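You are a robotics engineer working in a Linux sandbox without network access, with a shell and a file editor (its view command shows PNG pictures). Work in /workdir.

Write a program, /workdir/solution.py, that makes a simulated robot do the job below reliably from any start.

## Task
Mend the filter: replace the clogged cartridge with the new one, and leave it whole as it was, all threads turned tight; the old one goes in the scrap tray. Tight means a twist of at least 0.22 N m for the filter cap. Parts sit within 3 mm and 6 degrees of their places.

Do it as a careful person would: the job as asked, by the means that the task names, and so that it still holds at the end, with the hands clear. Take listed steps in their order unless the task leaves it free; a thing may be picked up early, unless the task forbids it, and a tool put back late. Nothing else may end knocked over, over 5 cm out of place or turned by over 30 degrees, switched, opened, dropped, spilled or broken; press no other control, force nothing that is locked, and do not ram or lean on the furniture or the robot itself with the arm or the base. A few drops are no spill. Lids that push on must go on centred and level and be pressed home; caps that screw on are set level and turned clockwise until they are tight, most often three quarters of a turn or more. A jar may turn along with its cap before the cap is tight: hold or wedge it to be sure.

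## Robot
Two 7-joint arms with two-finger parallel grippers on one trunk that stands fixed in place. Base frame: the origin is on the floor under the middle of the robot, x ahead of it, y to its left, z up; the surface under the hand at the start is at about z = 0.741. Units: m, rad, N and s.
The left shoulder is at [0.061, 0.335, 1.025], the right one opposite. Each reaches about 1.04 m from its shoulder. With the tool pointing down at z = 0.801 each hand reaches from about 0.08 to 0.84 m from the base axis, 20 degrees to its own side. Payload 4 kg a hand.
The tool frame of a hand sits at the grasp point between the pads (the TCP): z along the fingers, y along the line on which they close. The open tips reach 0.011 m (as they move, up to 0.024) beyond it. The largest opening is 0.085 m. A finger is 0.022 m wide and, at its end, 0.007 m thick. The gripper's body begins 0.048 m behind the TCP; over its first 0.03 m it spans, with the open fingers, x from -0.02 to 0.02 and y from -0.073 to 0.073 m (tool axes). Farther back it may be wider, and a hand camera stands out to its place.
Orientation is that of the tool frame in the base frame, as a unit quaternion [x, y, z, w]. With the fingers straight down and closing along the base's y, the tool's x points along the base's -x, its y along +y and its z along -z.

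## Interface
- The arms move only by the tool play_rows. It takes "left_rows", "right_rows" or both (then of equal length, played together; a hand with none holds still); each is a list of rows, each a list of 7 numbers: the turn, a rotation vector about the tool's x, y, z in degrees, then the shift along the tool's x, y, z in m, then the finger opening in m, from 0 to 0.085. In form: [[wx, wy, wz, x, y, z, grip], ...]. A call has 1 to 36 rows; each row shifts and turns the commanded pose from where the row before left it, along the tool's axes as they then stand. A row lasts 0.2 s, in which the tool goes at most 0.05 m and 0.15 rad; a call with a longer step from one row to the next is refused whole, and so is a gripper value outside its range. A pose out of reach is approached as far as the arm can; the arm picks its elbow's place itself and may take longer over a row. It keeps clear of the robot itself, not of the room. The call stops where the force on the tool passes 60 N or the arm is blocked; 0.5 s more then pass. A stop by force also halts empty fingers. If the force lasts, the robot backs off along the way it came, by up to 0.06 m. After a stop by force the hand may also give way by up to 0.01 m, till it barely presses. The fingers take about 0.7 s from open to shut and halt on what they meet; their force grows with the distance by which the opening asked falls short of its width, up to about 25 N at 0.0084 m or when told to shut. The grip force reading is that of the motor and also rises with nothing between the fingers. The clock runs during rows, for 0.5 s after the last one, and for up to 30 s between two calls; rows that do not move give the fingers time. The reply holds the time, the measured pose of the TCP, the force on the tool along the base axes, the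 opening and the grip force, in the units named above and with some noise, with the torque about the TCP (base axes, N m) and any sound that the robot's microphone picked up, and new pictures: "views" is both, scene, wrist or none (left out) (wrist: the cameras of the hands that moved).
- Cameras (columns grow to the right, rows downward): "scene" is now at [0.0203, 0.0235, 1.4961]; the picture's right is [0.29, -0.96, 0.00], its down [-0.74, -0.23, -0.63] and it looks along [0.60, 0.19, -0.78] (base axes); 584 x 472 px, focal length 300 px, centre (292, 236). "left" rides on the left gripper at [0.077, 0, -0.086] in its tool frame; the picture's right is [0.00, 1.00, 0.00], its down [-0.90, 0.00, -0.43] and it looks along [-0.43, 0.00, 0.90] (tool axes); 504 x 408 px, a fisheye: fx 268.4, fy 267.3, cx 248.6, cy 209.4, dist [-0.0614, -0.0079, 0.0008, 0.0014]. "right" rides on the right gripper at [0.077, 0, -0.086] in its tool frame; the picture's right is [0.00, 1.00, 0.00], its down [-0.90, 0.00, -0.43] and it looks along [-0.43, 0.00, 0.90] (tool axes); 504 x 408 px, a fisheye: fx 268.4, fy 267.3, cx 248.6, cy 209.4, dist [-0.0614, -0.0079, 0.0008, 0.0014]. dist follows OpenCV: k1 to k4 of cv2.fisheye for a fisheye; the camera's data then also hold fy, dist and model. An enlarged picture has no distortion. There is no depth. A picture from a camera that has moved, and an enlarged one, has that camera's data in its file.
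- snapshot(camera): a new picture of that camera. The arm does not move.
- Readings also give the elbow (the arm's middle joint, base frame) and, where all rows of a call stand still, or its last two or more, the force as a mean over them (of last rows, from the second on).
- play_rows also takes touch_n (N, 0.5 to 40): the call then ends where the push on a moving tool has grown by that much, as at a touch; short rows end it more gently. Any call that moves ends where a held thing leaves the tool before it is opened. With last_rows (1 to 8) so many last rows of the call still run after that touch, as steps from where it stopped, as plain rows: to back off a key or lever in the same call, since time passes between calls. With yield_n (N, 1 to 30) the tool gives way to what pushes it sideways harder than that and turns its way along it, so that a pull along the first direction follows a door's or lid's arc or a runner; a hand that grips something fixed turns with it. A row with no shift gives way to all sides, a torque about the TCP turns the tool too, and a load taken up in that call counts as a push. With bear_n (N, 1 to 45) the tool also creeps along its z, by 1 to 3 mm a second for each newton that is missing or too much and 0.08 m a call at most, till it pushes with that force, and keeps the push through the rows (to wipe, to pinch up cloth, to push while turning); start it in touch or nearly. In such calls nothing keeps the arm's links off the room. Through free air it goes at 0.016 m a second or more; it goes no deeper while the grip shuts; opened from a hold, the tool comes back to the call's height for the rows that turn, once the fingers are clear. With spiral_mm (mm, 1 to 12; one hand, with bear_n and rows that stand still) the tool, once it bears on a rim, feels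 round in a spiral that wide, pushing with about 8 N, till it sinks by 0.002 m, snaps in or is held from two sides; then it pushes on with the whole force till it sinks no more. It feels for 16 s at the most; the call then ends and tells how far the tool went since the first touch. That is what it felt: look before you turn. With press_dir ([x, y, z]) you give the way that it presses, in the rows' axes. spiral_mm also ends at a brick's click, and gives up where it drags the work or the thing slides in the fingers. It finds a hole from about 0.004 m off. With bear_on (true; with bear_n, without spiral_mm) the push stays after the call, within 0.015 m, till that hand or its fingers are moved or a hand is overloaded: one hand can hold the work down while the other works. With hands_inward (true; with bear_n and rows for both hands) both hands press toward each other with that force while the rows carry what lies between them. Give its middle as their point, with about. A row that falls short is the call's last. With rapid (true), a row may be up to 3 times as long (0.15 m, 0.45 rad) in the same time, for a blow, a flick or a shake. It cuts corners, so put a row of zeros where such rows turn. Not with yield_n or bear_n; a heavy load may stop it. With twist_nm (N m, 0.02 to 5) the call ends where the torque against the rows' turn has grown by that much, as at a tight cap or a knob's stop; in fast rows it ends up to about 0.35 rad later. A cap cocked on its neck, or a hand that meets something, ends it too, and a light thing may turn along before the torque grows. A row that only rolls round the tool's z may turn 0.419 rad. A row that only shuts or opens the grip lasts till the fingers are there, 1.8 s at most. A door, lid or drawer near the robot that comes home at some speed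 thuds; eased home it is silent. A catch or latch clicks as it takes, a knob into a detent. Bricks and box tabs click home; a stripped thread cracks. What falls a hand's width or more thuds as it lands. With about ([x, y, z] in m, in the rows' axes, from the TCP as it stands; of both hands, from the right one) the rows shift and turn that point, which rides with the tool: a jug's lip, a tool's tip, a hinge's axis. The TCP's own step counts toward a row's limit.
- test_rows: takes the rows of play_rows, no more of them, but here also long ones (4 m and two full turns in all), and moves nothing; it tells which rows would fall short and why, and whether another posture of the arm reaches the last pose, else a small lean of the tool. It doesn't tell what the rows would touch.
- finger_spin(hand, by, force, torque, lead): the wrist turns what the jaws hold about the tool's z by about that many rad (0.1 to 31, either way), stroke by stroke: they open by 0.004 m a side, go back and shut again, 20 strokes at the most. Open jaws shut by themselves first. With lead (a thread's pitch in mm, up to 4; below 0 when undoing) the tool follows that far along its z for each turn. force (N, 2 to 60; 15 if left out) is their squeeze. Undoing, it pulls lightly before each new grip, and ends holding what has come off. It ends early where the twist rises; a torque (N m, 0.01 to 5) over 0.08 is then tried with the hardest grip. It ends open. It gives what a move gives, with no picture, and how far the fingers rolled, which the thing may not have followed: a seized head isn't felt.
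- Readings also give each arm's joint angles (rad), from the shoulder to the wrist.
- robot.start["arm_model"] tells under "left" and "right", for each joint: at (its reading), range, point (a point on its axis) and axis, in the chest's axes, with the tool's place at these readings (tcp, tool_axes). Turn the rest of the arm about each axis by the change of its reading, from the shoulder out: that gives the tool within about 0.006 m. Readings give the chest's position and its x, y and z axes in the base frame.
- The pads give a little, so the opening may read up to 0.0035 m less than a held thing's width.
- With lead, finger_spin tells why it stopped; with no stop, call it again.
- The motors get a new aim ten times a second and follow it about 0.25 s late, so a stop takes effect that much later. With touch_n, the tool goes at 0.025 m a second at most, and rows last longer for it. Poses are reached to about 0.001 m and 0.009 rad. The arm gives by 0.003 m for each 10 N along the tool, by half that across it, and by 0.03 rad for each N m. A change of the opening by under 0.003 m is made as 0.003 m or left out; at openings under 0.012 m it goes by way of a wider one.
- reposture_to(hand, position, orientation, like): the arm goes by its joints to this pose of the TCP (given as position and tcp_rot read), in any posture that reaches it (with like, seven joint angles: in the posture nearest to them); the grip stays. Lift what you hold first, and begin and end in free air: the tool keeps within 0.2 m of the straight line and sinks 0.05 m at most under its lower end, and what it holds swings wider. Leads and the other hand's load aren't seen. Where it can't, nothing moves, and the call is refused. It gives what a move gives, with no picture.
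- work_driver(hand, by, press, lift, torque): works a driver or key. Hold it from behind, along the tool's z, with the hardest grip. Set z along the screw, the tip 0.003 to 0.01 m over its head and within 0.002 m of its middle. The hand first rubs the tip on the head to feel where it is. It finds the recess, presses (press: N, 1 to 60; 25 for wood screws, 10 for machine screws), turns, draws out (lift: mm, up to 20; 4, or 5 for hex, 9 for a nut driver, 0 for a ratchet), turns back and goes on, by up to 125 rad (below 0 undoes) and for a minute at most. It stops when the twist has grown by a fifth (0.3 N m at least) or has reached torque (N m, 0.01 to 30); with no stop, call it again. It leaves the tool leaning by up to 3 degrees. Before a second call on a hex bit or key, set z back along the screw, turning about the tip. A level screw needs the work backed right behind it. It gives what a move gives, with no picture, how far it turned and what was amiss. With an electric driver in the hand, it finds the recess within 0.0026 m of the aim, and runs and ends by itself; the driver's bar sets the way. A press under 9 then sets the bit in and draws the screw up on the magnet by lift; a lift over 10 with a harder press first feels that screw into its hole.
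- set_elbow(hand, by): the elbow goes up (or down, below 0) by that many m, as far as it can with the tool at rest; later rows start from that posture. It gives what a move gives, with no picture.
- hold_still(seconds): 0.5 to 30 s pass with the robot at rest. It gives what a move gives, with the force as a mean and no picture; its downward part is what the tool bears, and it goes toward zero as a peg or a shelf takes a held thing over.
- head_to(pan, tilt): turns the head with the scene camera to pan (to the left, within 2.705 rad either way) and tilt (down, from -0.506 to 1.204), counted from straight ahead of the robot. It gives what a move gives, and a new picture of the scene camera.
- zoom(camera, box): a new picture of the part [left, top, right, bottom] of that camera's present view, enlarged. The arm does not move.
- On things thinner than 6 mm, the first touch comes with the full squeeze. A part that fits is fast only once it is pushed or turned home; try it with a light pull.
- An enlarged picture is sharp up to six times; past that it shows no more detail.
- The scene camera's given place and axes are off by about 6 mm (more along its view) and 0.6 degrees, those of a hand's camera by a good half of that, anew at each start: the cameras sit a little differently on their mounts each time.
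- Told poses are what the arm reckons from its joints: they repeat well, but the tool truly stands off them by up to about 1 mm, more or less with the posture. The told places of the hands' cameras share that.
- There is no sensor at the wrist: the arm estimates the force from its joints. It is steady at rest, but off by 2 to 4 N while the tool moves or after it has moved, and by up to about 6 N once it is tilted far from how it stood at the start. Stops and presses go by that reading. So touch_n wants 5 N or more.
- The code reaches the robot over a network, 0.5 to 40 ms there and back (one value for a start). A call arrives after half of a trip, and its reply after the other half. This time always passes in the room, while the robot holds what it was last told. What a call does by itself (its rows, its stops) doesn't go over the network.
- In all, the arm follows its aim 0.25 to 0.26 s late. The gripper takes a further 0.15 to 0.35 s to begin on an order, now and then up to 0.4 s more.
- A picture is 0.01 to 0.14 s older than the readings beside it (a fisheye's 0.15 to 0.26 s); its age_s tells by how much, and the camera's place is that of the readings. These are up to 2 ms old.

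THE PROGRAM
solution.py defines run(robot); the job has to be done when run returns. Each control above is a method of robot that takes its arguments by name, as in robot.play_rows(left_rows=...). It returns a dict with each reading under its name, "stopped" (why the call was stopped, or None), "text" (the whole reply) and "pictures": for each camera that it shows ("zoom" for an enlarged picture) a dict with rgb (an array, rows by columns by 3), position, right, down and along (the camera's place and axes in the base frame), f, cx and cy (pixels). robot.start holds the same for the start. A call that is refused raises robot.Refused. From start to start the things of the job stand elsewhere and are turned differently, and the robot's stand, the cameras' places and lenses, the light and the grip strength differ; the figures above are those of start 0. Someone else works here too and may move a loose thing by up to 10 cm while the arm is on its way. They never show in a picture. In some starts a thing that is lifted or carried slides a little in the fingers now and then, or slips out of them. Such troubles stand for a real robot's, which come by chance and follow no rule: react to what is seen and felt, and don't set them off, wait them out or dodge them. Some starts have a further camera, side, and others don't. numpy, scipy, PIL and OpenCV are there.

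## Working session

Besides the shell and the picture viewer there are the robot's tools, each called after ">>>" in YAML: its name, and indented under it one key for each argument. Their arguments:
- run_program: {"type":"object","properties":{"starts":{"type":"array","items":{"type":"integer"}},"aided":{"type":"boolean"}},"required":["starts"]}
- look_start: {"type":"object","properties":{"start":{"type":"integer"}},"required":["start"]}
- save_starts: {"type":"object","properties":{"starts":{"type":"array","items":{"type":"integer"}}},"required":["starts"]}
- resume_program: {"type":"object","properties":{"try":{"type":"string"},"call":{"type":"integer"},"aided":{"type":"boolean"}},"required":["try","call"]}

Start 0 reads:
time_s: 0.0
left_position: [0.4028, 0.2215, 1.117]
left_tcp_rot: [0.0, 1.0, 0.0, 0.0]
left_wrist_force: [0.0, 0.0, -0.1]
left_torque: [0.0, 0.0, 0.0]
left_grip_width: 0.0852
left_gripper_force: 0.0
left_joint angles: [0.117, 0.117, -0.215, 1.51, 0.024, 1.518, 2.812]
left_elbow: [0.1082, 0.3299, 1.4429]
right_position: [0.4465, -0.1094, 1.0916]
right_tcp_rot: [-0.001, 1.0, 0.0, 0.001]
right_wrist_force: [0.1, 0.0, 0.1]
right_torque: [0.0, 0.0, 0.0]
right_grip_width: 0.0852
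right_gripper_force: 0.1
right_joint angles: [0.309, 0.335, -0.307, 1.321, 0.101, 1.497, 2.536]
right_elbow: [0.192, -0.2941, 1.4229]
chest position: [0.0001, 0.0001, 1.0247]
chest axes: [[1.0, -0.0004, 0.0], [0.0004, 1.0, 0.0], [0.0, 0.0, 1.0]]
head pan, tilt: [0.3, 0.89]
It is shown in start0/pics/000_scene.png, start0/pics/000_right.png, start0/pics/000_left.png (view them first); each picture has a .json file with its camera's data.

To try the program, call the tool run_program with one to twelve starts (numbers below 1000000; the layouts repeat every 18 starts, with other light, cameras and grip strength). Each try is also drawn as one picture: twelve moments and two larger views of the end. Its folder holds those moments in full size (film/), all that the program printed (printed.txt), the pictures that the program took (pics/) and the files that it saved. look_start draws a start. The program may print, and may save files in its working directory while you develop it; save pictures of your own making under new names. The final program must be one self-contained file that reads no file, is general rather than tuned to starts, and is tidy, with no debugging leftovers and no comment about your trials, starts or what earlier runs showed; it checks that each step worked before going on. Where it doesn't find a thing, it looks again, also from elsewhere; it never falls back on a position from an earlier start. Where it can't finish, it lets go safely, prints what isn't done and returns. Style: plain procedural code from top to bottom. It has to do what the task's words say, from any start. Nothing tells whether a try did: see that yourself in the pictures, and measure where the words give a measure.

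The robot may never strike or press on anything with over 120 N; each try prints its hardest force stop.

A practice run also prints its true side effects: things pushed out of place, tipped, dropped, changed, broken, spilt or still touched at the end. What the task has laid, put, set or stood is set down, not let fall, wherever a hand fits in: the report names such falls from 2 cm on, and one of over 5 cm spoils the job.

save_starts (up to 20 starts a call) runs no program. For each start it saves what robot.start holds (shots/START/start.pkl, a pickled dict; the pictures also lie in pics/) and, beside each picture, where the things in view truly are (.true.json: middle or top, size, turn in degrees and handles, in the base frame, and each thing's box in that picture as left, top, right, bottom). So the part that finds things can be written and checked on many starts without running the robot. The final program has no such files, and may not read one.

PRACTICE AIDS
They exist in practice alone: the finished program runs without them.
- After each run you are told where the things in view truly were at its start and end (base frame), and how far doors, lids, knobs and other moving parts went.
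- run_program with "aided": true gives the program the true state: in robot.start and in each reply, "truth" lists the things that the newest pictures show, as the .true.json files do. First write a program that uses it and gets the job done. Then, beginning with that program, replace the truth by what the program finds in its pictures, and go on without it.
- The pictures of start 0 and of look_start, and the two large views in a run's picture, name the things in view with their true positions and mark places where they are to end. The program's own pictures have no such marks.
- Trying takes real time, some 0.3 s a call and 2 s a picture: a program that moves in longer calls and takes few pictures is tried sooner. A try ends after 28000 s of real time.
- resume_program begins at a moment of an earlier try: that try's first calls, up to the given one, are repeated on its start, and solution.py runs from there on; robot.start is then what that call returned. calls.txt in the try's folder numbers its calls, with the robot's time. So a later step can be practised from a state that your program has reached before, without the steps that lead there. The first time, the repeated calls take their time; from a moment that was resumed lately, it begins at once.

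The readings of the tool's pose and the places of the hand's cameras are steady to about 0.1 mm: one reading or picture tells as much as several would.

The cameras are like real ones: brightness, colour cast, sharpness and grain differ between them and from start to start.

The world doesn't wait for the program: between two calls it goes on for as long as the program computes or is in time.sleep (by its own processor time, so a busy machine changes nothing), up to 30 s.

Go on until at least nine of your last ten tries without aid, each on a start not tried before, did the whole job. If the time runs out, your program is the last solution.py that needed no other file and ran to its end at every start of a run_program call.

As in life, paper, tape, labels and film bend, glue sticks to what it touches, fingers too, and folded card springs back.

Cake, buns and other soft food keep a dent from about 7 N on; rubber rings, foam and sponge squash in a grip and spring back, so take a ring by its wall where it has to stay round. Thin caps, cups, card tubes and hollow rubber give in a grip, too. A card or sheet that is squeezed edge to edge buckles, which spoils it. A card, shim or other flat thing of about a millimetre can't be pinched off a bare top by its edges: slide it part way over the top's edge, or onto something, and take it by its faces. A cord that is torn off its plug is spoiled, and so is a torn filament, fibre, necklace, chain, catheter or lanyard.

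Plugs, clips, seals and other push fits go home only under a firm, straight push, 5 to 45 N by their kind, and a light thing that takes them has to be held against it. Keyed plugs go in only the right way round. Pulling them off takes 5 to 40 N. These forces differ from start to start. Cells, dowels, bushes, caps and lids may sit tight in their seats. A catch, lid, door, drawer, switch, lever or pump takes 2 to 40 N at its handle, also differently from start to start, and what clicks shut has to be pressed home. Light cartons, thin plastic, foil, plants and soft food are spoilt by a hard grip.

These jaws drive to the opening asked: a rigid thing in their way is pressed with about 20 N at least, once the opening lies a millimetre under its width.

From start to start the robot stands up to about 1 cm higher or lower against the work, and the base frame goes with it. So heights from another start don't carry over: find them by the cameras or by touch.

```bash
cd /workdir; ls -laR . | head -50; cat start0/pics/*.json
```

```text
.:
total 16
drwxr-xr-x  4 agent agent 4096 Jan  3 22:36 .
drwxr-xr-x 22 root  root  4096 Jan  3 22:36 ..
drwxr-xr-x  2 agent agent 4096 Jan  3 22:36 pics
drwxr-xr-x  3 agent agent 4096 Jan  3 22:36 start0

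./pics:
total 8
drwxr-xr-x 2 agent agent 4096 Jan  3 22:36 .
drwxr-xr-x 4 agent agent 4096 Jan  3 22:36 ..

./start0:
total 12
drwxr-xr-x 3 agent agent 4096 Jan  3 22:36 .
drwxr-xr-x 4 agent agent 4096 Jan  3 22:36 ..
drwxr-xr-x 2 agent agent 4096 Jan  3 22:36 pics

./start0/pics:
total 1064
drwxr-xr-x 2 agent agent   4096 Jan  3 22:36 .
drwxr-xr-x 3 agent agent   4096 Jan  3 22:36 ..
-rw-r--r-- 1 agent agent    273 Jan  1  1970 000_left.json
-rw-r--r-- 1 agent agent 289376 Jan  1  1970 000_left.png
-rw-r--r-- 1 agent agent    273 Jan  1  1970 000_right.json
-rw-r--r-- 1 agent agent 329769 Jan  1  1970 000_right.png
-rw-r--r-- 1 agent agent    198 Jan  1  1970 000_scene.json
-rw-r--r-- 1 agent agent 445860 Jan  1  1970 000_scene.png
{"position": [0.3258, 0.2219, 1.2032], "right": [-0.0005, 1.0, 0.0026], "down": [0.9028, -0.0006, 0.4301], "along": [0.4301, 0.0026, -0.9028], "f": 268.4, "cx": 248.6, "cy": 209.4, "fy": 267.3, "dist": [-0.0614, -0.0079, 0.0008, 0.0014], "model": "fisheye", "age_s": 0.173}{"position": [0.3687, -0.1101, 1.1776], "right": [-0.0023, 1.0, 0.0031], "down": [0.9019, 0.0007, 0.4321], "along": [0.4321, 0.0037, -0.9019], "f": 268.4, "cx": 248.6, "cy": 209.4, "fy": 267.3, "dist": [-0.0614, -0.0079, 0.0008, 0.0014], "model": "fisheye", "age_s": 0.203}{"position": [0.0203, 0.0235, 1.4961], "right": [0.2945, -0.9557, 0.0], "down": [-0.7424, -0.2288, -0.6297], "along": [0.6018, 0.1854, -0.7768], "f": 300.2, "cx": 292.0, "cy": 236.0, "age_s": 0.124}
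```

View /workdir/start0/pics/000_scene.png

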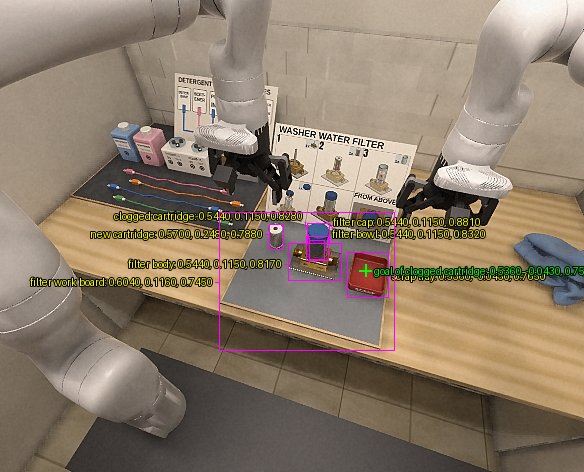

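View /workdir/start0/pics/000_right.png

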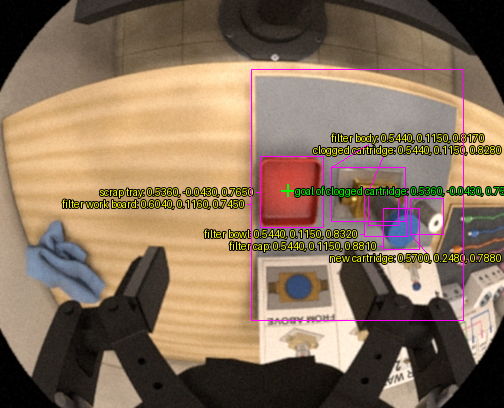

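View /workdir/start0/pics/000_left.png

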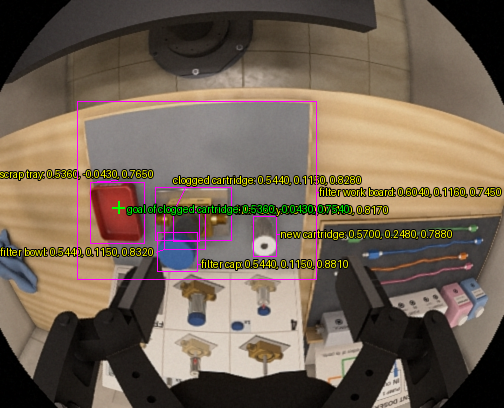

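>>> save_starts:
  starts: [0,1,2,3,4,5,6,7,8,9,10,11,12,13,14,15,16,17]

```text
shots/0: start.pkl, pics/000_scene.true.json, pics/000_right.true.json, pics/000_left.true.json
shots/1: start.pkl, pics/000_scene.true.json, pics/000_right.true.json, pics/000_left.true.json
shots/2: start.pkl, pics/000_scene.true.json, pics/000_right.true.json, pics/000_left.true.json
shots/3: start.pkl, pics/000_scene.true.json, pics/000_right.true.json, pics/000_left.true.json
shots/4: start.pkl, pics/000_scene.true.json, pics/000_right.true.json, pics/000_left.true.json
shots/5: start.pkl, pics/000_scene.true.json, pics/000_right.true.json, pics/000_left.true.json
shots/6: start.pkl, pics/000_scene.true.json, pics/000_right.true.json, pics/000_left.true.json
shots/7: start.pkl, pics/000_scene.true.json, pics/000_right.true.json, pics/000_left.true.json
shots/8: start.pkl, pics/000_scene.true.json, pics/000_right.true.json, pics/000_left.true.json
shots/9: start.pkl, pics/000_scene.true.json, pics/000_right.true.json, pics/000_left.true.json
shots/10: start.pkl, pics/000_scene.true.json, pics/000_right.true.json, pics/000_left.true.json
shots/11: start.pkl, pics/000_scene.true.json, pics/000_right.true.json, pics/000_left.true.json
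shots/12: start.pkl, pics/000_scene.true.json, pics/000_right.true.json, pics/000_left.true.json
shots/13: start.pkl, pics/000_scene.true.json, pics/000_right.true.json, pics/000_left.true.json
shots/14: start.pkl, pics/000_scene.true.json, pics/000_right.true.json, pics/000_left.true.json
shots/15: start.pkl, pics/000_scene.true.json, pics/000_right.true.json, pics/000_left.true.json
shots/16: start.pkl, pics/000_scene.true.json, pics/000_right.true.json, pics/000_left.true.json
shots/17: start.pkl, pics/000_scene.true.json, pics/000_right.true.json, pics/000_left.true.json
```

```bash
cd /workdir; ls -R shots | head -30; cat shots/0/pics/*scene.true.json; nproc; python3 -c "import cv2, scipy, numpy; print(cv2.__version__, scipy.__version__, numpy.__version__)"; python3 --version; pip list 2>/dev/null
```

```text
shots:
0
1
10
11
12
13
14
15
16
17
2
3
4
5
6
7
8
9

shots/0:
pics
start.pkl

shots/0/pics:
000_left.json
000_left.png
000_left.true.json
000_right.json
000_right.png
{"time_s": 0.0, "things": [{"name": "new cartridge", "centre": [0.57, 0.248, 0.788], "size": [0.04, 0.04, 0.076], "yaw": -20.0, "tilt": 0, "foot_top_z": [0.75, 0.826], "box": [269, 224, 283, 249]}, {"name": "filter bowl", "centre": [0.544, 0.115, 0.832], "size": [0.056, 0.056, 0.084], "yaw": -89.0, "tilt": 0, "foot_top_z": [0.79, 0.874], "box": [306, 236, 328, 260]}, {"name": "filter cap", "centre": [0.544, 0.115, 0.881], "size": [0.058, 0.058, 0.026], "yaw": -89.0, "tilt": 0, "foot_top_z": [0.869, 0.894], "box": [307, 223, 329, 243]}, {"name": "clogged cartridge", "centre": [0.544, 0.115, 0.828], "size": [0.04, 0.04, 0.076], "yaw": -89.0, "tilt": 0, "foot_top_z": [0.79, 0.866], "box": [309, 240, 324, 259]}, {"name": "scrap tray", "top": [0.536, -0.043, 0.754], "size": [0.094, 0.114], "yaw": -89.0},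 {"name": "scrap tray", "centre": [0.536, -0.043, 0.765], "size": [0.1, 0.12, 0.03], "yaw": -89.0, "tilt": 0, "foot_top_z": [0.75, 0.78], "box": [347, 252, 388, 297]}, {"name": "filter body", "centre": [0.544, 0.115, 0.817], "size": [0.14, 0.1, 0.135], "yaw": -89.0, "tilt": 0, "foot_top_z": [0.75, 0.885], "box": [288, 243, 341, 280]}, {"name": "filter work board", "centre": [0.604, 0.116, 0.745], "size": [0.44, 0.54, 0.009], "yaw": -89.0, "tilt": 0, "foot_top_z": [0.741, 0.75], "box": [219, 212, 394, 350]}]}2
4.12.0 1.16.1 2.3.5
Python 3.13.15
```

```bash
cd /workdir; cat > show.py <<'E'
import json,pickle,numpy as np
for s in range(18):
    d=pickle.load(open(f'shots/{s}/start.pkl','rb'))
    print('==',s,list(d['pictures'].keys()), np.round(d['left_position'],3), np.round(d['right_position'],3), d.get('head pan, tilt'), np.round(d['left_tcp_rot'],2), np.round(d['right_tcp_rot'],2))
    seen={}
    for c in ['scene','left','right']:
        for t in json.load(open(f'shots/{s}/pics/000_{c}.true.json'))['things']:
            k=(t['name'],'top' in t)
            if k not in seen:
                seen[k]=1
                print('  ',c,t['name'],t.get('centre',t.get('top')),t['size'],t['yaw'],t.get('tilt'),t.get('foot_top_z'))
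d=pickle.load(open(f'shots/0/start.pkl','rb'))
for k,v in d.items():
    if k!='pictures': print(k,':',v)
for k,v in d['pictures'].items(): print(k,{a:(b if a!='rgb' else b.shape) for a,b in v.items()})
E
python3 show.py
```

```text
== 0 ['scene', 'right', 'left'] [0.403 0.222 1.117] [ 0.446 -0.109  1.092] [0.3, 0.89] [0. 1. 0. 0.] [-0.  1.  0.  0.]
   scene new cartridge [0.57, 0.248, 0.788] [0.04, 0.04, 0.076] -20.0 0 [0.75, 0.826]
   scene filter bowl [0.544, 0.115, 0.832] [0.056, 0.056, 0.084] -89.0 0 [0.79, 0.874]
   scene filter cap [0.544, 0.115, 0.881] [0.058, 0.058, 0.026] -89.0 0 [0.869, 0.894]
   scene clogged cartridge [0.544, 0.115, 0.828] [0.04, 0.04, 0.076] -89.0 0 [0.79, 0.866]
   scene scrap tray [0.536, -0.043, 0.754] [0.094, 0.114] -89.0 None None
   scene scrap tray [0.536, -0.043, 0.765] [0.1, 0.12, 0.03] -89.0 0 [0.75, 0.78]
   scene filter body [0.544, 0.115, 0.817] [0.14, 0.1, 0.135] -89.0 0 [0.75, 0.885]
   scene filter work board [0.604, 0.116, 0.745] [0.44, 0.54, 0.009] -89.0 0 [0.741, 0.75]
== 1 ['scene', 'right', 'left'] [0.45  0.304 1.065] [ 0.436 -0.146  1.074] [0.183, 0.944] [0. 1. 0. 0.] [0. 1. 0. 0.]
   scene new cartridge [0.453, 0.219, 0.786] [0.04, 0.04, 0.076] 132.0 0 [0.748, 0.824]
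   scene filter bowl [0.544, 0.052, 0.83] [0.056, 0.056, 0.084] -78.0 0 [0.788, 0.872]
   scene filter cap [0.544, 0.052, 0.88] [0.058, 0.058, 0.026] -78.0 0 [0.867, 0.892]
   scene clogged cartridge [0.544, 0.052, 0.826] [0.04, 0.04, 0.076] -78.0 0 [0.788, 0.864]
   scene scrap tray [0.566, -0.104, 0.752] [0.094, 0.114] -78.0 None None
   scene green coupling [0.537, 0.375, 0.756] [0.016, 0.016, 0.041] -113.0 90 [0.748, 0.764]
   scene scrap tray [0.566, -0.104, 0.763] [0.1, 0.12, 0.03] -78.0 0 [0.748, 0.778]
   scene blue coupling [0.571, 0.443, 0.756] [0.016, 0.016, 0.041] -81.0 90 [0.748, 0.764]
   scene orange coupling [0.629, 0.394, 0.756] [0.016, 0.016, 0.041] -109.0 90 [0.748, 0.764]
   scene filter body [0.544, 0.052, 0.815] [0.14, 0.1, 0.135] -78.0 0 [0.748, 0.883]
   scene pink coupling [0.663, 0.462, 0.756] [0.016, 0.016, 0.041] -81.0 90 [0.748, 0.764]Traceback (most recent call last):
  File "/workdir/show.py", line 11, in <module>
    print('  ',c,t['name'],t.get('centre',t.get('top')),t['size'],t['yaw'],t.get('tilt'),t.get('foot_top_z'))
                                                        ~^^^^^^^^
KeyError: 'size'
```

```bash
cd /workdir; python3 -c "
from PIL import Image
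for k,ss in enumerate([range(0,6),range(6,12),range(12,18)]):
    W=Image.new('RGB',(584*3,472*2))
    for i,s in enumerate(ss):
        W.paste(Image.open(f'shots/{s}/pics/000_scene.png'),((i%3)*584,(i//3)*472))
    W.save(f'pics/m{k}.png')
"
```

```text
(no output)
```

View /workdir/pics/m0.png

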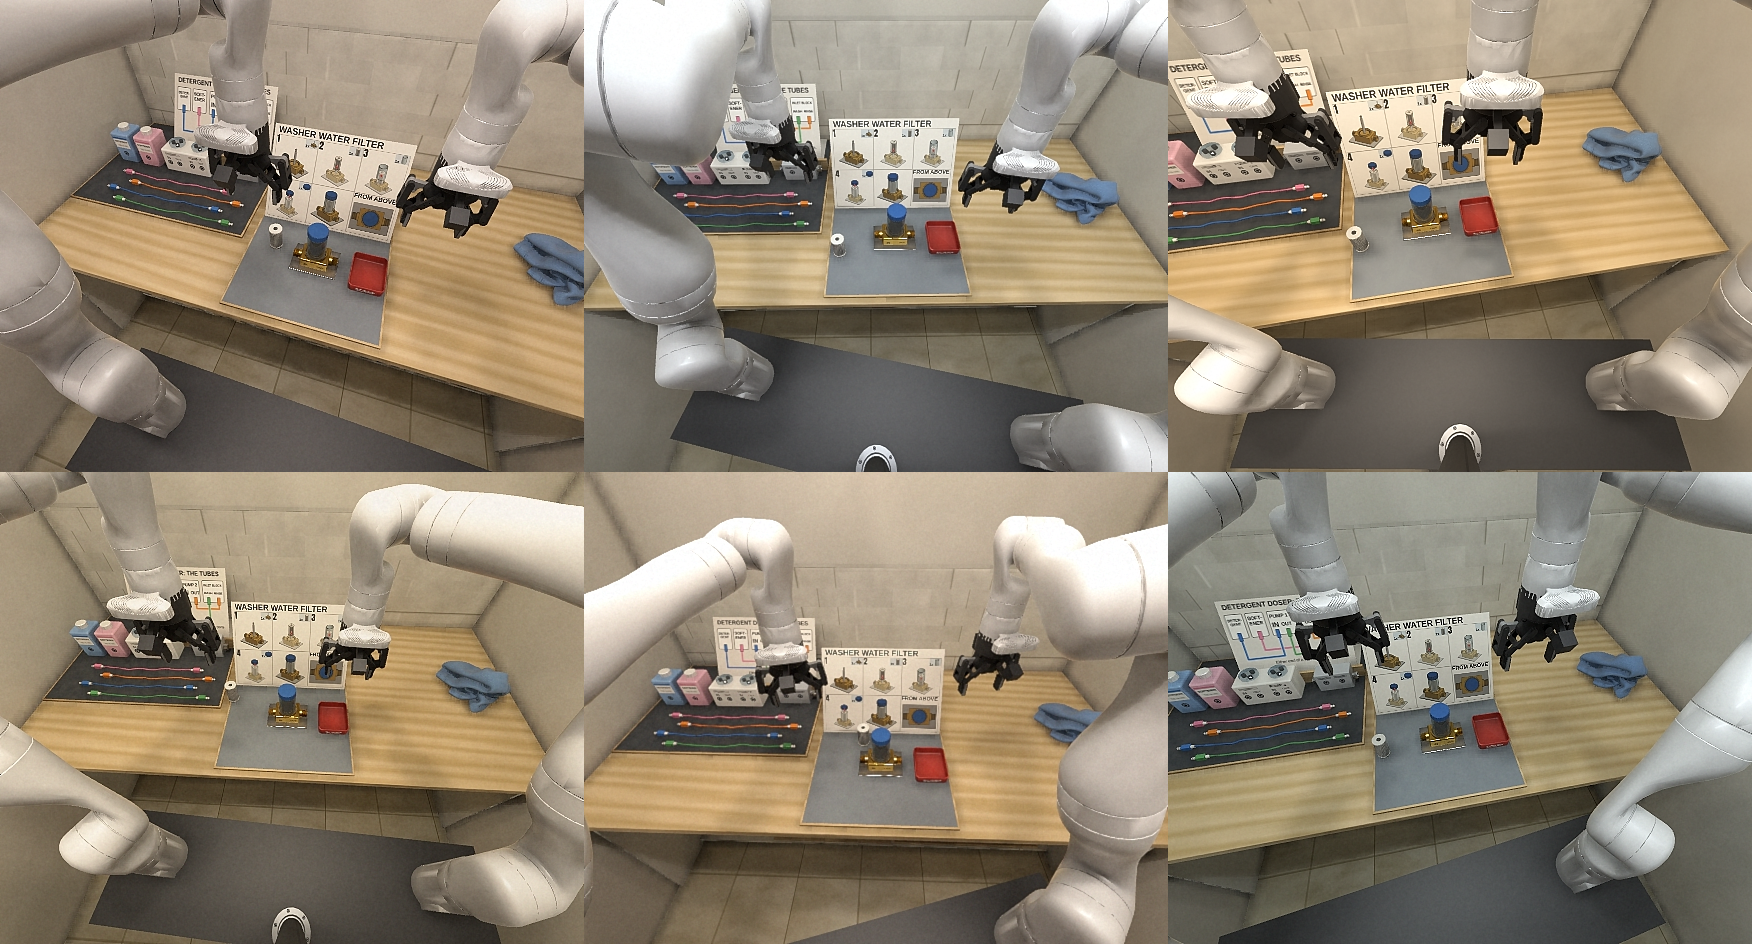

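```bash
cd /workdir; cat > show.py <<'E'
import json,pickle,numpy as np
for s in range(18):
    d=pickle.load(open(f'shots/{s}/start.pkl','rb'))
    seen={}
    for c in ['scene','left','right']:
        for t in json.load(open(f'shots/{s}/pics/000_{c}.true.json'))['things']:
            if 'centre' in t: seen.setdefault(t['name'],t)
    b=seen['filter work board']; y=np.radians(b['yaw']+90); R=np.array([[np.cos(y),-np.sin(y)],[np.sin(y),np.cos(y)]])
    f=np.array(seen['filter body']['centre'][:2])
    rel=lambda n: np.round(R.T@(np.array(seen[n]['centre'][:2])-f),3) if n in seen else None
    print(s,len(d['pictures']), np.round(d['left_position'],2), np.round(d['right_position'],2),'filter',f,'yaw',b['yaw']+90,'z',b['foot_top_z'][1],'new',seen['new cartridge']['centre'][:2],rel('new cartridge'),'tray',rel('scrap tray'),'board',rel('filter work board'),seen['filter cap']['size'],seen['filter cap']['foot_top_z'],seen['filter cap']['yaw']-b['yaw'])
d=pickle.load(open(f'shots/0/start.pkl','rb'))
for k,v in d.items():
    if k!='pictures': print(k,':',v)
for k,v in d['pictures'].items(): print(k,{a:(b if a!='rgb' else b.shape) for a,b in v.items()})
E
python3 show.py
```

```text
0 3 [0.4  0.22 1.12] [ 0.45 -0.11  1.09] filter [0.544 0.115] yaw 1.0 z 0.75 new [0.57, 0.248] [0.028 0.133] tray [-0.011 -0.158] board [ 0.06 -0.  ] [0.058, 0.058, 0.026] [0.869, 0.894] 0.0
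1 3 [0.45 0.3  1.06] [ 0.44 -0.15  1.07] filter [0.544 0.052] yaw 12.0 z 0.748 new [0.453, 0.219] [-0.054  0.182] tray [-0.011 -0.157] board [ 0.059 -0.   ] [0.058, 0.058, 0.026] [0.867, 0.892] 0.0
2 3 [0.38 0.26 1.12] [ 0.37 -0.05  1.14] filter [0.494 0.106] yaw 10.0 z 0.751 new [0.415, 0.283] [-0.047  0.188] tray [-0.011 -0.159] board [ 0.061 -0.001] [0.058, 0.058, 0.026] [0.87, 0.895] 0.0
3 3 [0.38 0.26 1.14] [ 0.45 -0.09  1.06] filter [0.524 0.073] yaw 3.0 z 0.751 new [0.583, 0.283] [0.07  0.207] tray [-0.011 -0.159] board [ 0.06 -0.  ] [0.058, 0.058, 0.026] [0.87, 0.895] 0.0
4 3 [0.54 0.05 1.09] [ 0.49 -0.38  1.09] filter [ 0.557 -0.153] yaw -15.0 z 0.757 new [0.66, -0.117] [0.09  0.061] tray [-0.009 -0.158] board [0.06  0.001] [0.058, 0.058, 0.026] [0.876, 0.901] 0.0Traceback (most recent call last):
  File "/workdir/show.py", line 8, in <module>
    b=seen['filter work board']; y=np.radians(b['yaw']+90); R=np.array([[np.cos(y),-np.sin(y)],[np.sin(y),np.cos(y)]])
      ~~~~^^^^^^^^^^^^^^^^^^^^^
KeyError: 'filter work board'
```

```bash
cd /workdir; sed -i "s/b=seen\['filter work board'\]/b=seen['filter body']/; s/b\['foot_top_z'\]\[1\]/b['foot_top_z'][0]/; s/seen\['new cartridge'\]\['centre'\]\[:2\]/seen.get('new cartridge',{'centre':[0,0]})['centre'][:2]/" show.py; python3 show.py
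```

```text
0 3 [0.4  0.22 1.12] [ 0.45 -0.11  1.09] filter [0.544 0.115] yaw 1.0 z 0.75 new [0.57, 0.248] [0.028 0.133] tray [-0.011 -0.158] board [ 0.06 -0.  ] [0.058, 0.058, 0.026] [0.869, 0.894] 0.0
1 3 [0.45 0.3  1.06] [ 0.44 -0.15  1.07] filter [0.544 0.052] yaw 12.0 z 0.748 new [0.453, 0.219] [-0.054  0.182] tray [-0.011 -0.157] board [ 0.059 -0.   ] [0.058, 0.058, 0.026] [0.867, 0.892] 0.0
2 3 [0.38 0.26 1.12] [ 0.37 -0.05  1.14] filter [0.494 0.106] yaw 10.0 z 0.751 new [0.415, 0.283] [-0.047  0.188] tray [-0.011 -0.159] board [ 0.061 -0.001] [0.058, 0.058, 0.026] [0.87, 0.895] 0.0
3 3 [0.38 0.26 1.14] [ 0.45 -0.09  1.06] filter [0.524 0.073] yaw 3.0 z 0.751 new [0.583, 0.283] [0.07  0.207] tray [-0.011 -0.159] board [ 0.06 -0.  ] [0.058, 0.058, 0.026] [0.87, 0.895] 0.0
4 3 [0.54 0.05 1.09] [ 0.49 -0.38  1.09] filter [ 0.557 -0.153] yaw -15.0 z 0.757 new [0.66, -0.117] [0.09  0.061] tray [-0.009 -0.158] board [0.06  0.001] [0.058, 0.058, 0.026] [0.876, 0.901] 0.0
5 3 [0.46 0.05 1.15] [ 0.37 -0.27  1.15] filter [ 0.514 -0.112] yaw -6.0 z 0.749 new [0.51, 0.076] [-0.024  0.187] tray [-0.011 -0.158] board None [0.058, 0.058, 0.026] [0.868, 0.893] 0.0Traceback (most recent call last):
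  File "/workdir/show.py", line 8, in <module>
    b=seen['filter body']; y=np.radians(b['yaw']+90); R=np.array([[np.cos(y),-np.sin(y)],[np.sin(y),np.cos(y)]])
      ~~~~^^^^^^^^^^^^^^^
KeyError: 'filter body'
```

View /workdir/pics/m1.png

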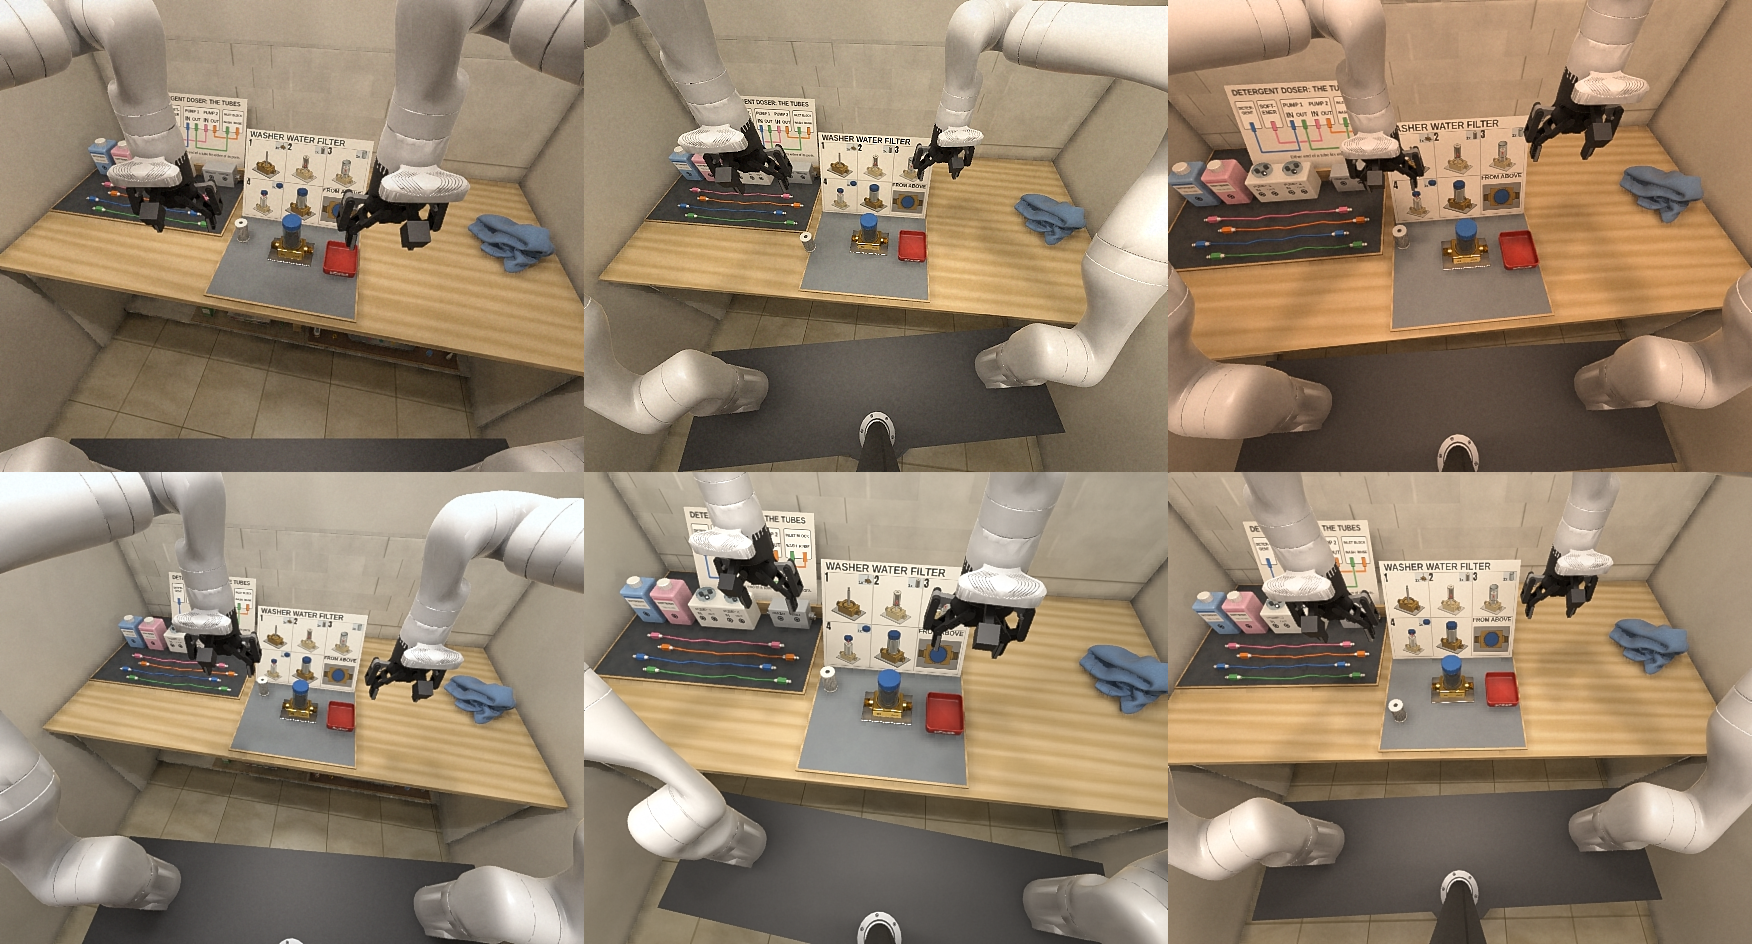

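View /workdir/pics/m2.png

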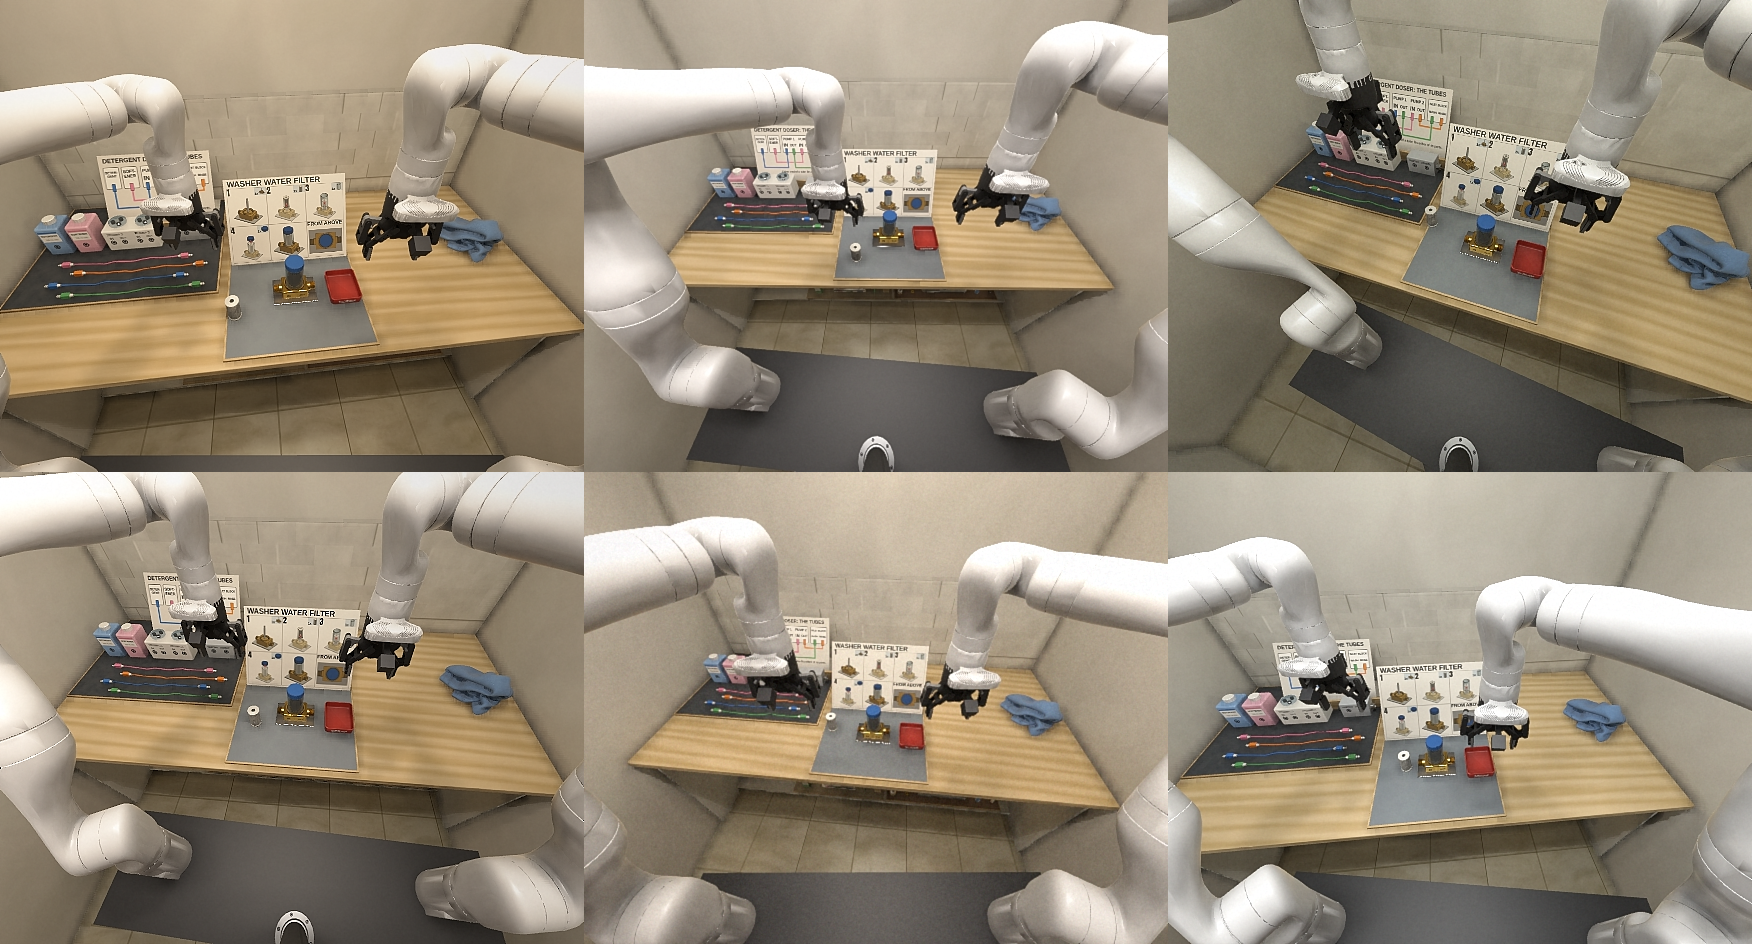

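```bash
cd /workdir; sed -i "s/seen\['filter body'\]/seen['filter cap']/g; s/b\['foot_top_z'\]\[0\]/seen['scrap tray']['foot_top_z'][0]/" show.py; python3 show.py
```

```text
0 3 [0.4  0.22 1.12] [ 0.45 -0.11  1.09] filter [0.544 0.115] yaw 1.0 z 0.75 new [0.57, 0.248] [0.028 0.133] tray [-0.011 -0.158] board [ 0.06 -0.  ] [0.058, 0.058, 0.026] [0.869, 0.894] 0.0
1 3 [0.45 0.3  1.06] [ 0.44 -0.15  1.07] filter [0.544 0.052] yaw 12.0 z 0.748 new [0.453, 0.219] [-0.054  0.182] tray [-0.011 -0.157] board [ 0.059 -0.   ] [0.058, 0.058, 0.026] [0.867, 0.892] 0.0
2 3 [0.38 0.26 1.12] [ 0.37 -0.05  1.14] filter [0.494 0.106] yaw 10.0 z 0.751 new [0.415, 0.283] [-0.047  0.188] tray [-0.011 -0.159] board [ 0.061 -0.001] [0.058, 0.058, 0.026] [0.87, 0.895] 0.0
3 3 [0.38 0.26 1.14] [ 0.45 -0.09  1.06] filter [0.524 0.073] yaw 3.0 z 0.751 new [0.583, 0.283] [0.07  0.207] tray [-0.011 -0.159] board [ 0.06 -0.  ] [0.058, 0.058, 0.026] [0.87, 0.895] 0.0
4 3 [0.54 0.05 1.09] [ 0.49 -0.38  1.09] filter [ 0.557 -0.153] yaw -15.0 z 0.757 new [0.66, -0.117] [0.09  0.061] tray [-0.009 -0.158] board [0.06  0.001] [0.058, 0.058, 0.026] [0.876, 0.901] 0.0
5 3 [0.46 0.05 1.15] [ 0.37 -0.27  1.15] filter [ 0.514 -0.112] yaw -6.0 z 0.749 new [0.51, 0.076] [-0.024  0.187] tray [-0.011 -0.158] board None [0.058, 0.058, 0.026] [0.868, 0.893] 0.0Traceback (most recent call last):
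  File "/workdir/show.py", line 11, in <module>
    print(s,len(d['pictures']), np.round(d['left_position'],2), np.round(d['right_position'],2),'filter',f,'yaw',b['yaw']+90,'z',seen['scrap tray']['foot_top_z'][0],'new',seen.get('new cartridge',{'centre':[0,0]})['centre'][:2],rel('new cartridge'),'tray',rel('scrap tray'),'board',rel('filter work board'),seen['filter cap']['size'],seen['filter cap']['foot_top_z'],seen['filter cap']['yaw']-b['yaw'])
                                                                                                                                 ~~~~^^^^^^^^^^^^^^
KeyError: 'scrap tray'
```

```bash
cd /workdir; cat shots/6/pics/000_scene.true.json; echo;  sed -i "s/seen\['scrap tray'\]\['foot_top_z'\]\[0\]/seen['new cartridge']['foot_top_z'][0]/" show.py; python3 show.py
```

```text
{"time_s": 0.0, "things": [{"name": "new cartridge", "centre": [0.732, 0.158, 0.796], "size": [0.04, 0.04, 0.076], "yaw": 126.0, "tilt": 0, "foot_top_z": [0.758, 0.834], "box": [235, 218, 249, 243]}, {"name": "filter bowl", "centre": [0.673, -0.006, 0.84], "size": [0.056, 0.056, 0.084], "yaw": -101.0, "tilt": 0, "foot_top_z": [0.798, 0.882], "box": [282, 226, 301, 249]}, {"name": "filter cap", "centre": [0.673, -0.006, 0.89], "size": [0.058, 0.058, 0.026], "yaw": -101.0, "tilt": 0, "foot_top_z": [0.877, 0.902], "box": [282, 214, 302, 231]}, {"name": "clogged cartridge", "centre": [0.673, -0.006, 0.836], "size": [0.04, 0.04, 0.076], "yaw": -101.0, "tilt": 0, "foot_top_z": [0.798, 0.874], "box": [285, 230, 298, 249]}, {"name": "scrap tray", "top": [0.633, -0.159, 0.762], "size": [0.094, 0.114], "yaw": -101.0}]}
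0 3 [0.4  0.22 1.12] [ 0.45 -0.11  1.09] filter [0.544 0.115] yaw 1.0 z 0.75 new [0.57, 0.248] [0.028 0.133] tray [-0.011 -0.158] board [ 0.06 -0.  ] [0.058, 0.058, 0.026] [0.869, 0.894] 0.0
1 3 [0.45 0.3  1.06] [ 0.44 -0.15  1.07] filter [0.544 0.052] yaw 12.0 z 0.748 new [0.453, 0.219] [-0.054  0.182] tray [-0.011 -0.157] board [ 0.059 -0.   ] [0.058, 0.058, 0.026] [0.867, 0.892] 0.0
2 3 [0.38 0.26 1.12] [ 0.37 -0.05  1.14] filter [0.494 0.106] yaw 10.0 z 0.751 new [0.415, 0.283] [-0.047  0.188] tray [-0.011 -0.159] board [ 0.061 -0.001] [0.058, 0.058, 0.026] [0.87, 0.895] 0.0
3 3 [0.38 0.26 1.14] [ 0.45 -0.09  1.06] filter [0.524 0.073] yaw 3.0 z 0.751 new [0.583, 0.283] [0.07  0.207] tray [-0.011 -0.159] board [ 0.06 -0.  ] [0.058, 0.058, 0.026] [0.87, 0.895] 0.0
4 3 [0.54 0.05 1.09] [ 0.49 -0.38  1.09] filter [ 0.557 -0.153] yaw -15.0 z 0.757 new [0.66, -0.117] [0.09  0.061] tray [-0.009 -0.158] board [0.06  0.001] [0.058, 0.058, 0.026] [0.876, 0.901] 0.0
5 3 [0.46 0.05 1.15] [ 0.37 -0.27  1.15] filter [ 0.514 -0.112] yaw -6.0 z 0.749 new [0.51, 0.076] [-0.024  0.187] tray [-0.011 -0.158] board None [0.058, 0.058, 0.026] [0.868, 0.893] 0.0
6 3 [0.42 0.19 1.12] [ 0.35 -0.14  1.16] filter [ 0.673 -0.006] yaw -11.0 z 0.758 new [0.732, 0.158] [0.027 0.172] tray None board None [0.058, 0.058, 0.026] [0.877, 0.902] 0.0
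7 3 [0.41 0.21 1.14] [ 0.5  -0.21  1.06] filter [ 0.502 -0.016] yaw -10.0 z 0.741 new [0.496, 0.206] [-0.044  0.218] tray [-0.009 -0.158] board [0.06 0.  ] [0.058, 0.058, 0.026] [0.86, 0.885] 0.0
8 3 [0.45 0.12 1.05] [ 0.41 -0.21  1.15] filter [ 0.434 -0.049] yaw 2.0 z 0.75 new [0.479, 0.139] [0.052 0.186] tray [-0.009 -0.158] board [0.06  0.001] [0.058, 0.058, 0.026] [0.869, 0.895] 0.0
9 3 [0.43 0.17 1.13] [ 0.42 -0.19  1.1 ] filter [0.64  0.019] yaw -5.0 z 0.746 new [0.726, 0.171] [0.072 0.159] tray [-0.01  -0.158] board None [0.058, 0.058, 0.026] [0.865, 0.89] 0.0
10 3 [0.45 0.31 1.1 ] [ 0.37 -0.06  1.13] filter [0.469 0.068] yaw 4.0 z 0.756 new [0.511, 0.247] [0.054 0.176] tray [-0.009 -0.158] board [0.06  0.001] [0.058, 0.058, 0.026] [0.875, 0.9] 0.0
11 3 [0.41 0.21 1.09] [ 0.49 -0.23  1.06] filter [0.496 0.   ] yaw -1.0 z 0.752 new [0.401, 0.164] [-0.098  0.162] tray [-0.011 -0.158] board [ 0.06  -0.001] [0.058, 0.058, 0.026] [0.871, 0.897] 0.0
12 3 [0.5  0.22 1.06] [ 0.42 -0.2   1.11] filter [ 0.598 -0.008] yaw 6.0 z 0.751 new [0.507, 0.174] [-0.071  0.191] tray [-0.009 -0.158] board [0.06  0.001] [0.058, 0.058, 0.026] [0.87, 0.895] 0.0
13 3 [0.44 0.14 1.06] [ 0.41 -0.22  1.12] filter [ 0.642 -0.002] yaw 4.0 z 0.751 new [0.523, 0.125] [-0.11   0.135] tray [-0.011 -0.158] board [ 0.06 -0.  ] [0.058, 0.058, 0.026] [0.87, 0.895] 0.0
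14 3 [0.38 0.38 1.16] [ 0.38 -0.03  1.12] filter [0.495 0.14 ] yaw 5.0 z 0.754 new [0.522, 0.35] [0.045 0.207] tray [-0.011 -0.159] board [ 0.06 -0.  ] [0.058, 0.058, 0.026] [0.873, 0.899] 0.0
15 3 [0.48 0.25 1.08] [ 0.44 -0.12  1.09] filter [0.553 0.062] yaw 2.0 z 0.74 new [0.502, 0.202] [-0.046  0.142] tray [-0.011 -0.158] board [ 0.06 -0.  ] [0.058, 0.058, 0.026] [0.859, 0.884] 0.0
16 3 [0.42 0.19 1.13] [ 0.42 -0.19  1.1 ] filter [ 0.654 -0.001] yaw -6.0 z 0.74 new [0.684, 0.175] [0.011 0.178] tray [-0.008 -0.159] board None [0.058, 0.058, 0.026] [0.859, 0.885] 0.0
17 3 [0.44 0.32 1.11] [ 0.37 -0.05  1.08] filter [0.526 0.125] yaw 9.0 z 0.74 new [0.507, 0.235] [-0.002  0.112] tray [-0.011 -0.158] board [ 0.06 -0.  ] [0.058, 0.058, 0.026] [0.859, 0.885] 0.0
stopped : None
text : time_s: 0.0
left_position: [0.4028, 0.2215, 1.117]
left_tcp_rot: [0.0, 1.0, 0.0, 0.0]
left_wrist_force: [0.0, 0.0, -0.1]
left_torque: [0.0, 0.0, 0.0]
left_grip_width: 0.0852
left_gripper_force: 0.0
left_joint angles: [0.117, 0.117, -0.215, 1.51, 0.024, 1.518, 2.812]
left_elbow: [0.1082, 0.3299, 1.4429]
right_position: [0.4465, -0.1094, 1.0916]
right_tcp_rot: [-0.001, 1.0, 0.0, 0.001]
right_wrist_force: [0.1, 0.0, 0.1]
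right_torque: [0.0, 0.0, 0.0]
right_grip_width: 0.0852
right_gripper_force: 0.1
right_joint angles: [0.309, 0.335, -0.307, 1.321, 0.101, 1.497, 2.536]
right_elbow: [0.192, -0.2941, 1.4229]
chest position: [0.0001, 0.0001, 1.0247]
chest axes: [[1.0, -0.0004, 0.0], [0.0004, 1.0, 0.0], [0.0, 0.0, 1.0]]
head pan, tilt: [0.3, 0.89]
time_s : 0.0
left_position : [0.4028, 0.2215, 1.117]
left_tcp_rot : [0.0, 1.0, 0.0, 0.0]
left_wrist_force : [0.0, 0.0, -0.1]
left_torque : [0.0, 0.0, 0.0]
left_grip_width : 0.0852
left_gripper_force : 0.0
left_joint angles : [0.117, 0.117, -0.215, 1.51, 0.024, 1.518, 2.812]
left_elbow : [0.1082, 0.3299, 1.4429]
right_position : [0.4465, -0.1094, 1.0916]
right_tcp_rot : [-0.001, 1.0, 0.0, 0.001]
right_wrist_force : [0.1, 0.0, 0.1]
right_torque : [0.0, 0.0, 0.0]
right_grip_width : 0.0852
right_gripper_force : 0.1
right_joint angles : [0.309, 0.335, -0.307, 1.321, 0.101, 1.497, 2.536]
right_elbow : [0.192, -0.2941, 1.4229]
chest position : [0.0001, 0.0001, 1.0247]
chest axes : [[1.0, -0.0004, 0.0], [0.0004, 1.0, 0.0], [0.0, 0.0, 1.0]]
head pan, tilt : [0.3, 0.89]
arm_model : {'left': {'at': [0.11624, 0.11676, -0.21398, 1.50936, 0.02478, 1.51861, 2.81155], 'range': [[-3.05433, 3.05433], [-2.19911, 2.19911], [-3.05433, 3.05433], [0.03491, 2.53073], [-3.05433, 3.05433], [-2.04204, 2.04204], [-3.05433, 3.05433]], 'point': [[0.06, 0.33, -0.1284], [0.0606, 0.3353, 0.0], [0.0857, 0.3388, 0.2089], [0.108, 0.33, 0.4181], [0.3029, 0.2564, 0.4072], [0.4029, 0.222, 0.4017], [0.4027, 0.2218, 0.2342]], 'axis': [[0.0, 0.0, -1.0], [0.116, 0.9932, 0.0], [0.1158, -0.0135, 0.9932], [0.3229, 0.9461, -0.0248], [0.9447, -0.3238, -0.0526], [0.3242, 0.946, 0.0], [-0.0004, 0.0002, -1.0]], 'slides': [False, False, False, False, False, False, False], 'tcp': [0.4027, 0.2219, 0.0922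], 'tool_axes': [[-1.0, 0.0001, 0.0004], [0.0001, 1.0, 0.0002], [-0.0004, 0.0002, -1.0]]}, 'right': {'at': [0.30892, 0.33563, -0.30718, 1.32104, 0.10053, 1.49819, 2.53614], 'range': [[-3.05433, 3.05433], [-2.19911, 2.19911], [-3.05433, 3.05433], [0.03491, 2.53073], [-3.05433, 3.05433], [-2.04204, 2.04204], [-3.05433, 3.05433]], 'point': [[0.06, -0.33, -0.1284], [0.0616, -0.3351, 0.0], [0.1296, -0.3201, 0.1986], [0.192, -0.2938, 0.3979], [0.3592, -0.17, 0.3838], [0.4459, -0.1096, 0.3763], [0.4461, -0.1093, 0.2088]], 'axis': [[0.0, 0.0, 1.0], [-0.304, 0.9527, 0.0], [-0.3138, -0.1001, -0.9442], [-0.5618, 0.8212, 0.0996], [-0.8193, -0.569, 0.0708], [-0.5705, 0.8213, -0.0004], [-0.0017, -0.0007, 1.0]], 'slides': [False, False, False, False, False, False, False], 'tcp': [0.4463, -0.1092, 0.0668], 'tool_axes': [[-1.0, -0.0016, -0.0017], [-0.0016, 1.0, 0.0007], [0.0017, 0.0007, -1.0]]}}
scene {'position': array([0.0203, 0.0235, 1.4961]), 'right': array([ 0.2945, -0.9557,  0.    ]), 'down': array([-0.7424, -0.2288, -0.6297]), 'along': array([ 0.6018,  0.1854, -0.7768]), 'f': 300.2, 'cx': 292.0, 'cy': 236.0, 'age_s': 0.124, 'rgb': (472, 584, 3)}
right {'position': array([ 0.3687, -0.1101,  1.1776]), 'right': array([-0.0023,  1.    ,  0.0031]), 'down': array([9.019e-01, 7.000e-04, 4.321e-01]), 'along': array([ 0.4321,  0.0037, -0.9019]), 'f': 268.4, 'cx': 248.6, 'cy': 209.4, 'fy': 267.3, 'dist': array([-0.0614, -0.0079,  0.0008,  0.0014]), 'model': 'fisheye', 'age_s': 0.203, 'rgb': (408, 504, 3)}
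left {'position': array([0.3258, 0.2219, 1.2032]), 'right': array([-5.0e-04,  1.0e+00,  2.6e-03]), 'down': array([ 9.028e-01, -6.000e-04,  4.301e-01]), 'along': array([ 0.4301,  0.0026, -0.9028]), 'f': 268.4, 'cx': 248.6, 'cy': 209.4, 'fy': 267.3, 'dist': array([-0.0614, -0.0079,  0.0008,  0.0014]), 'model': 'fisheye', 'age_s': 0.173, 'rgb': (408, 504, 3)}
```

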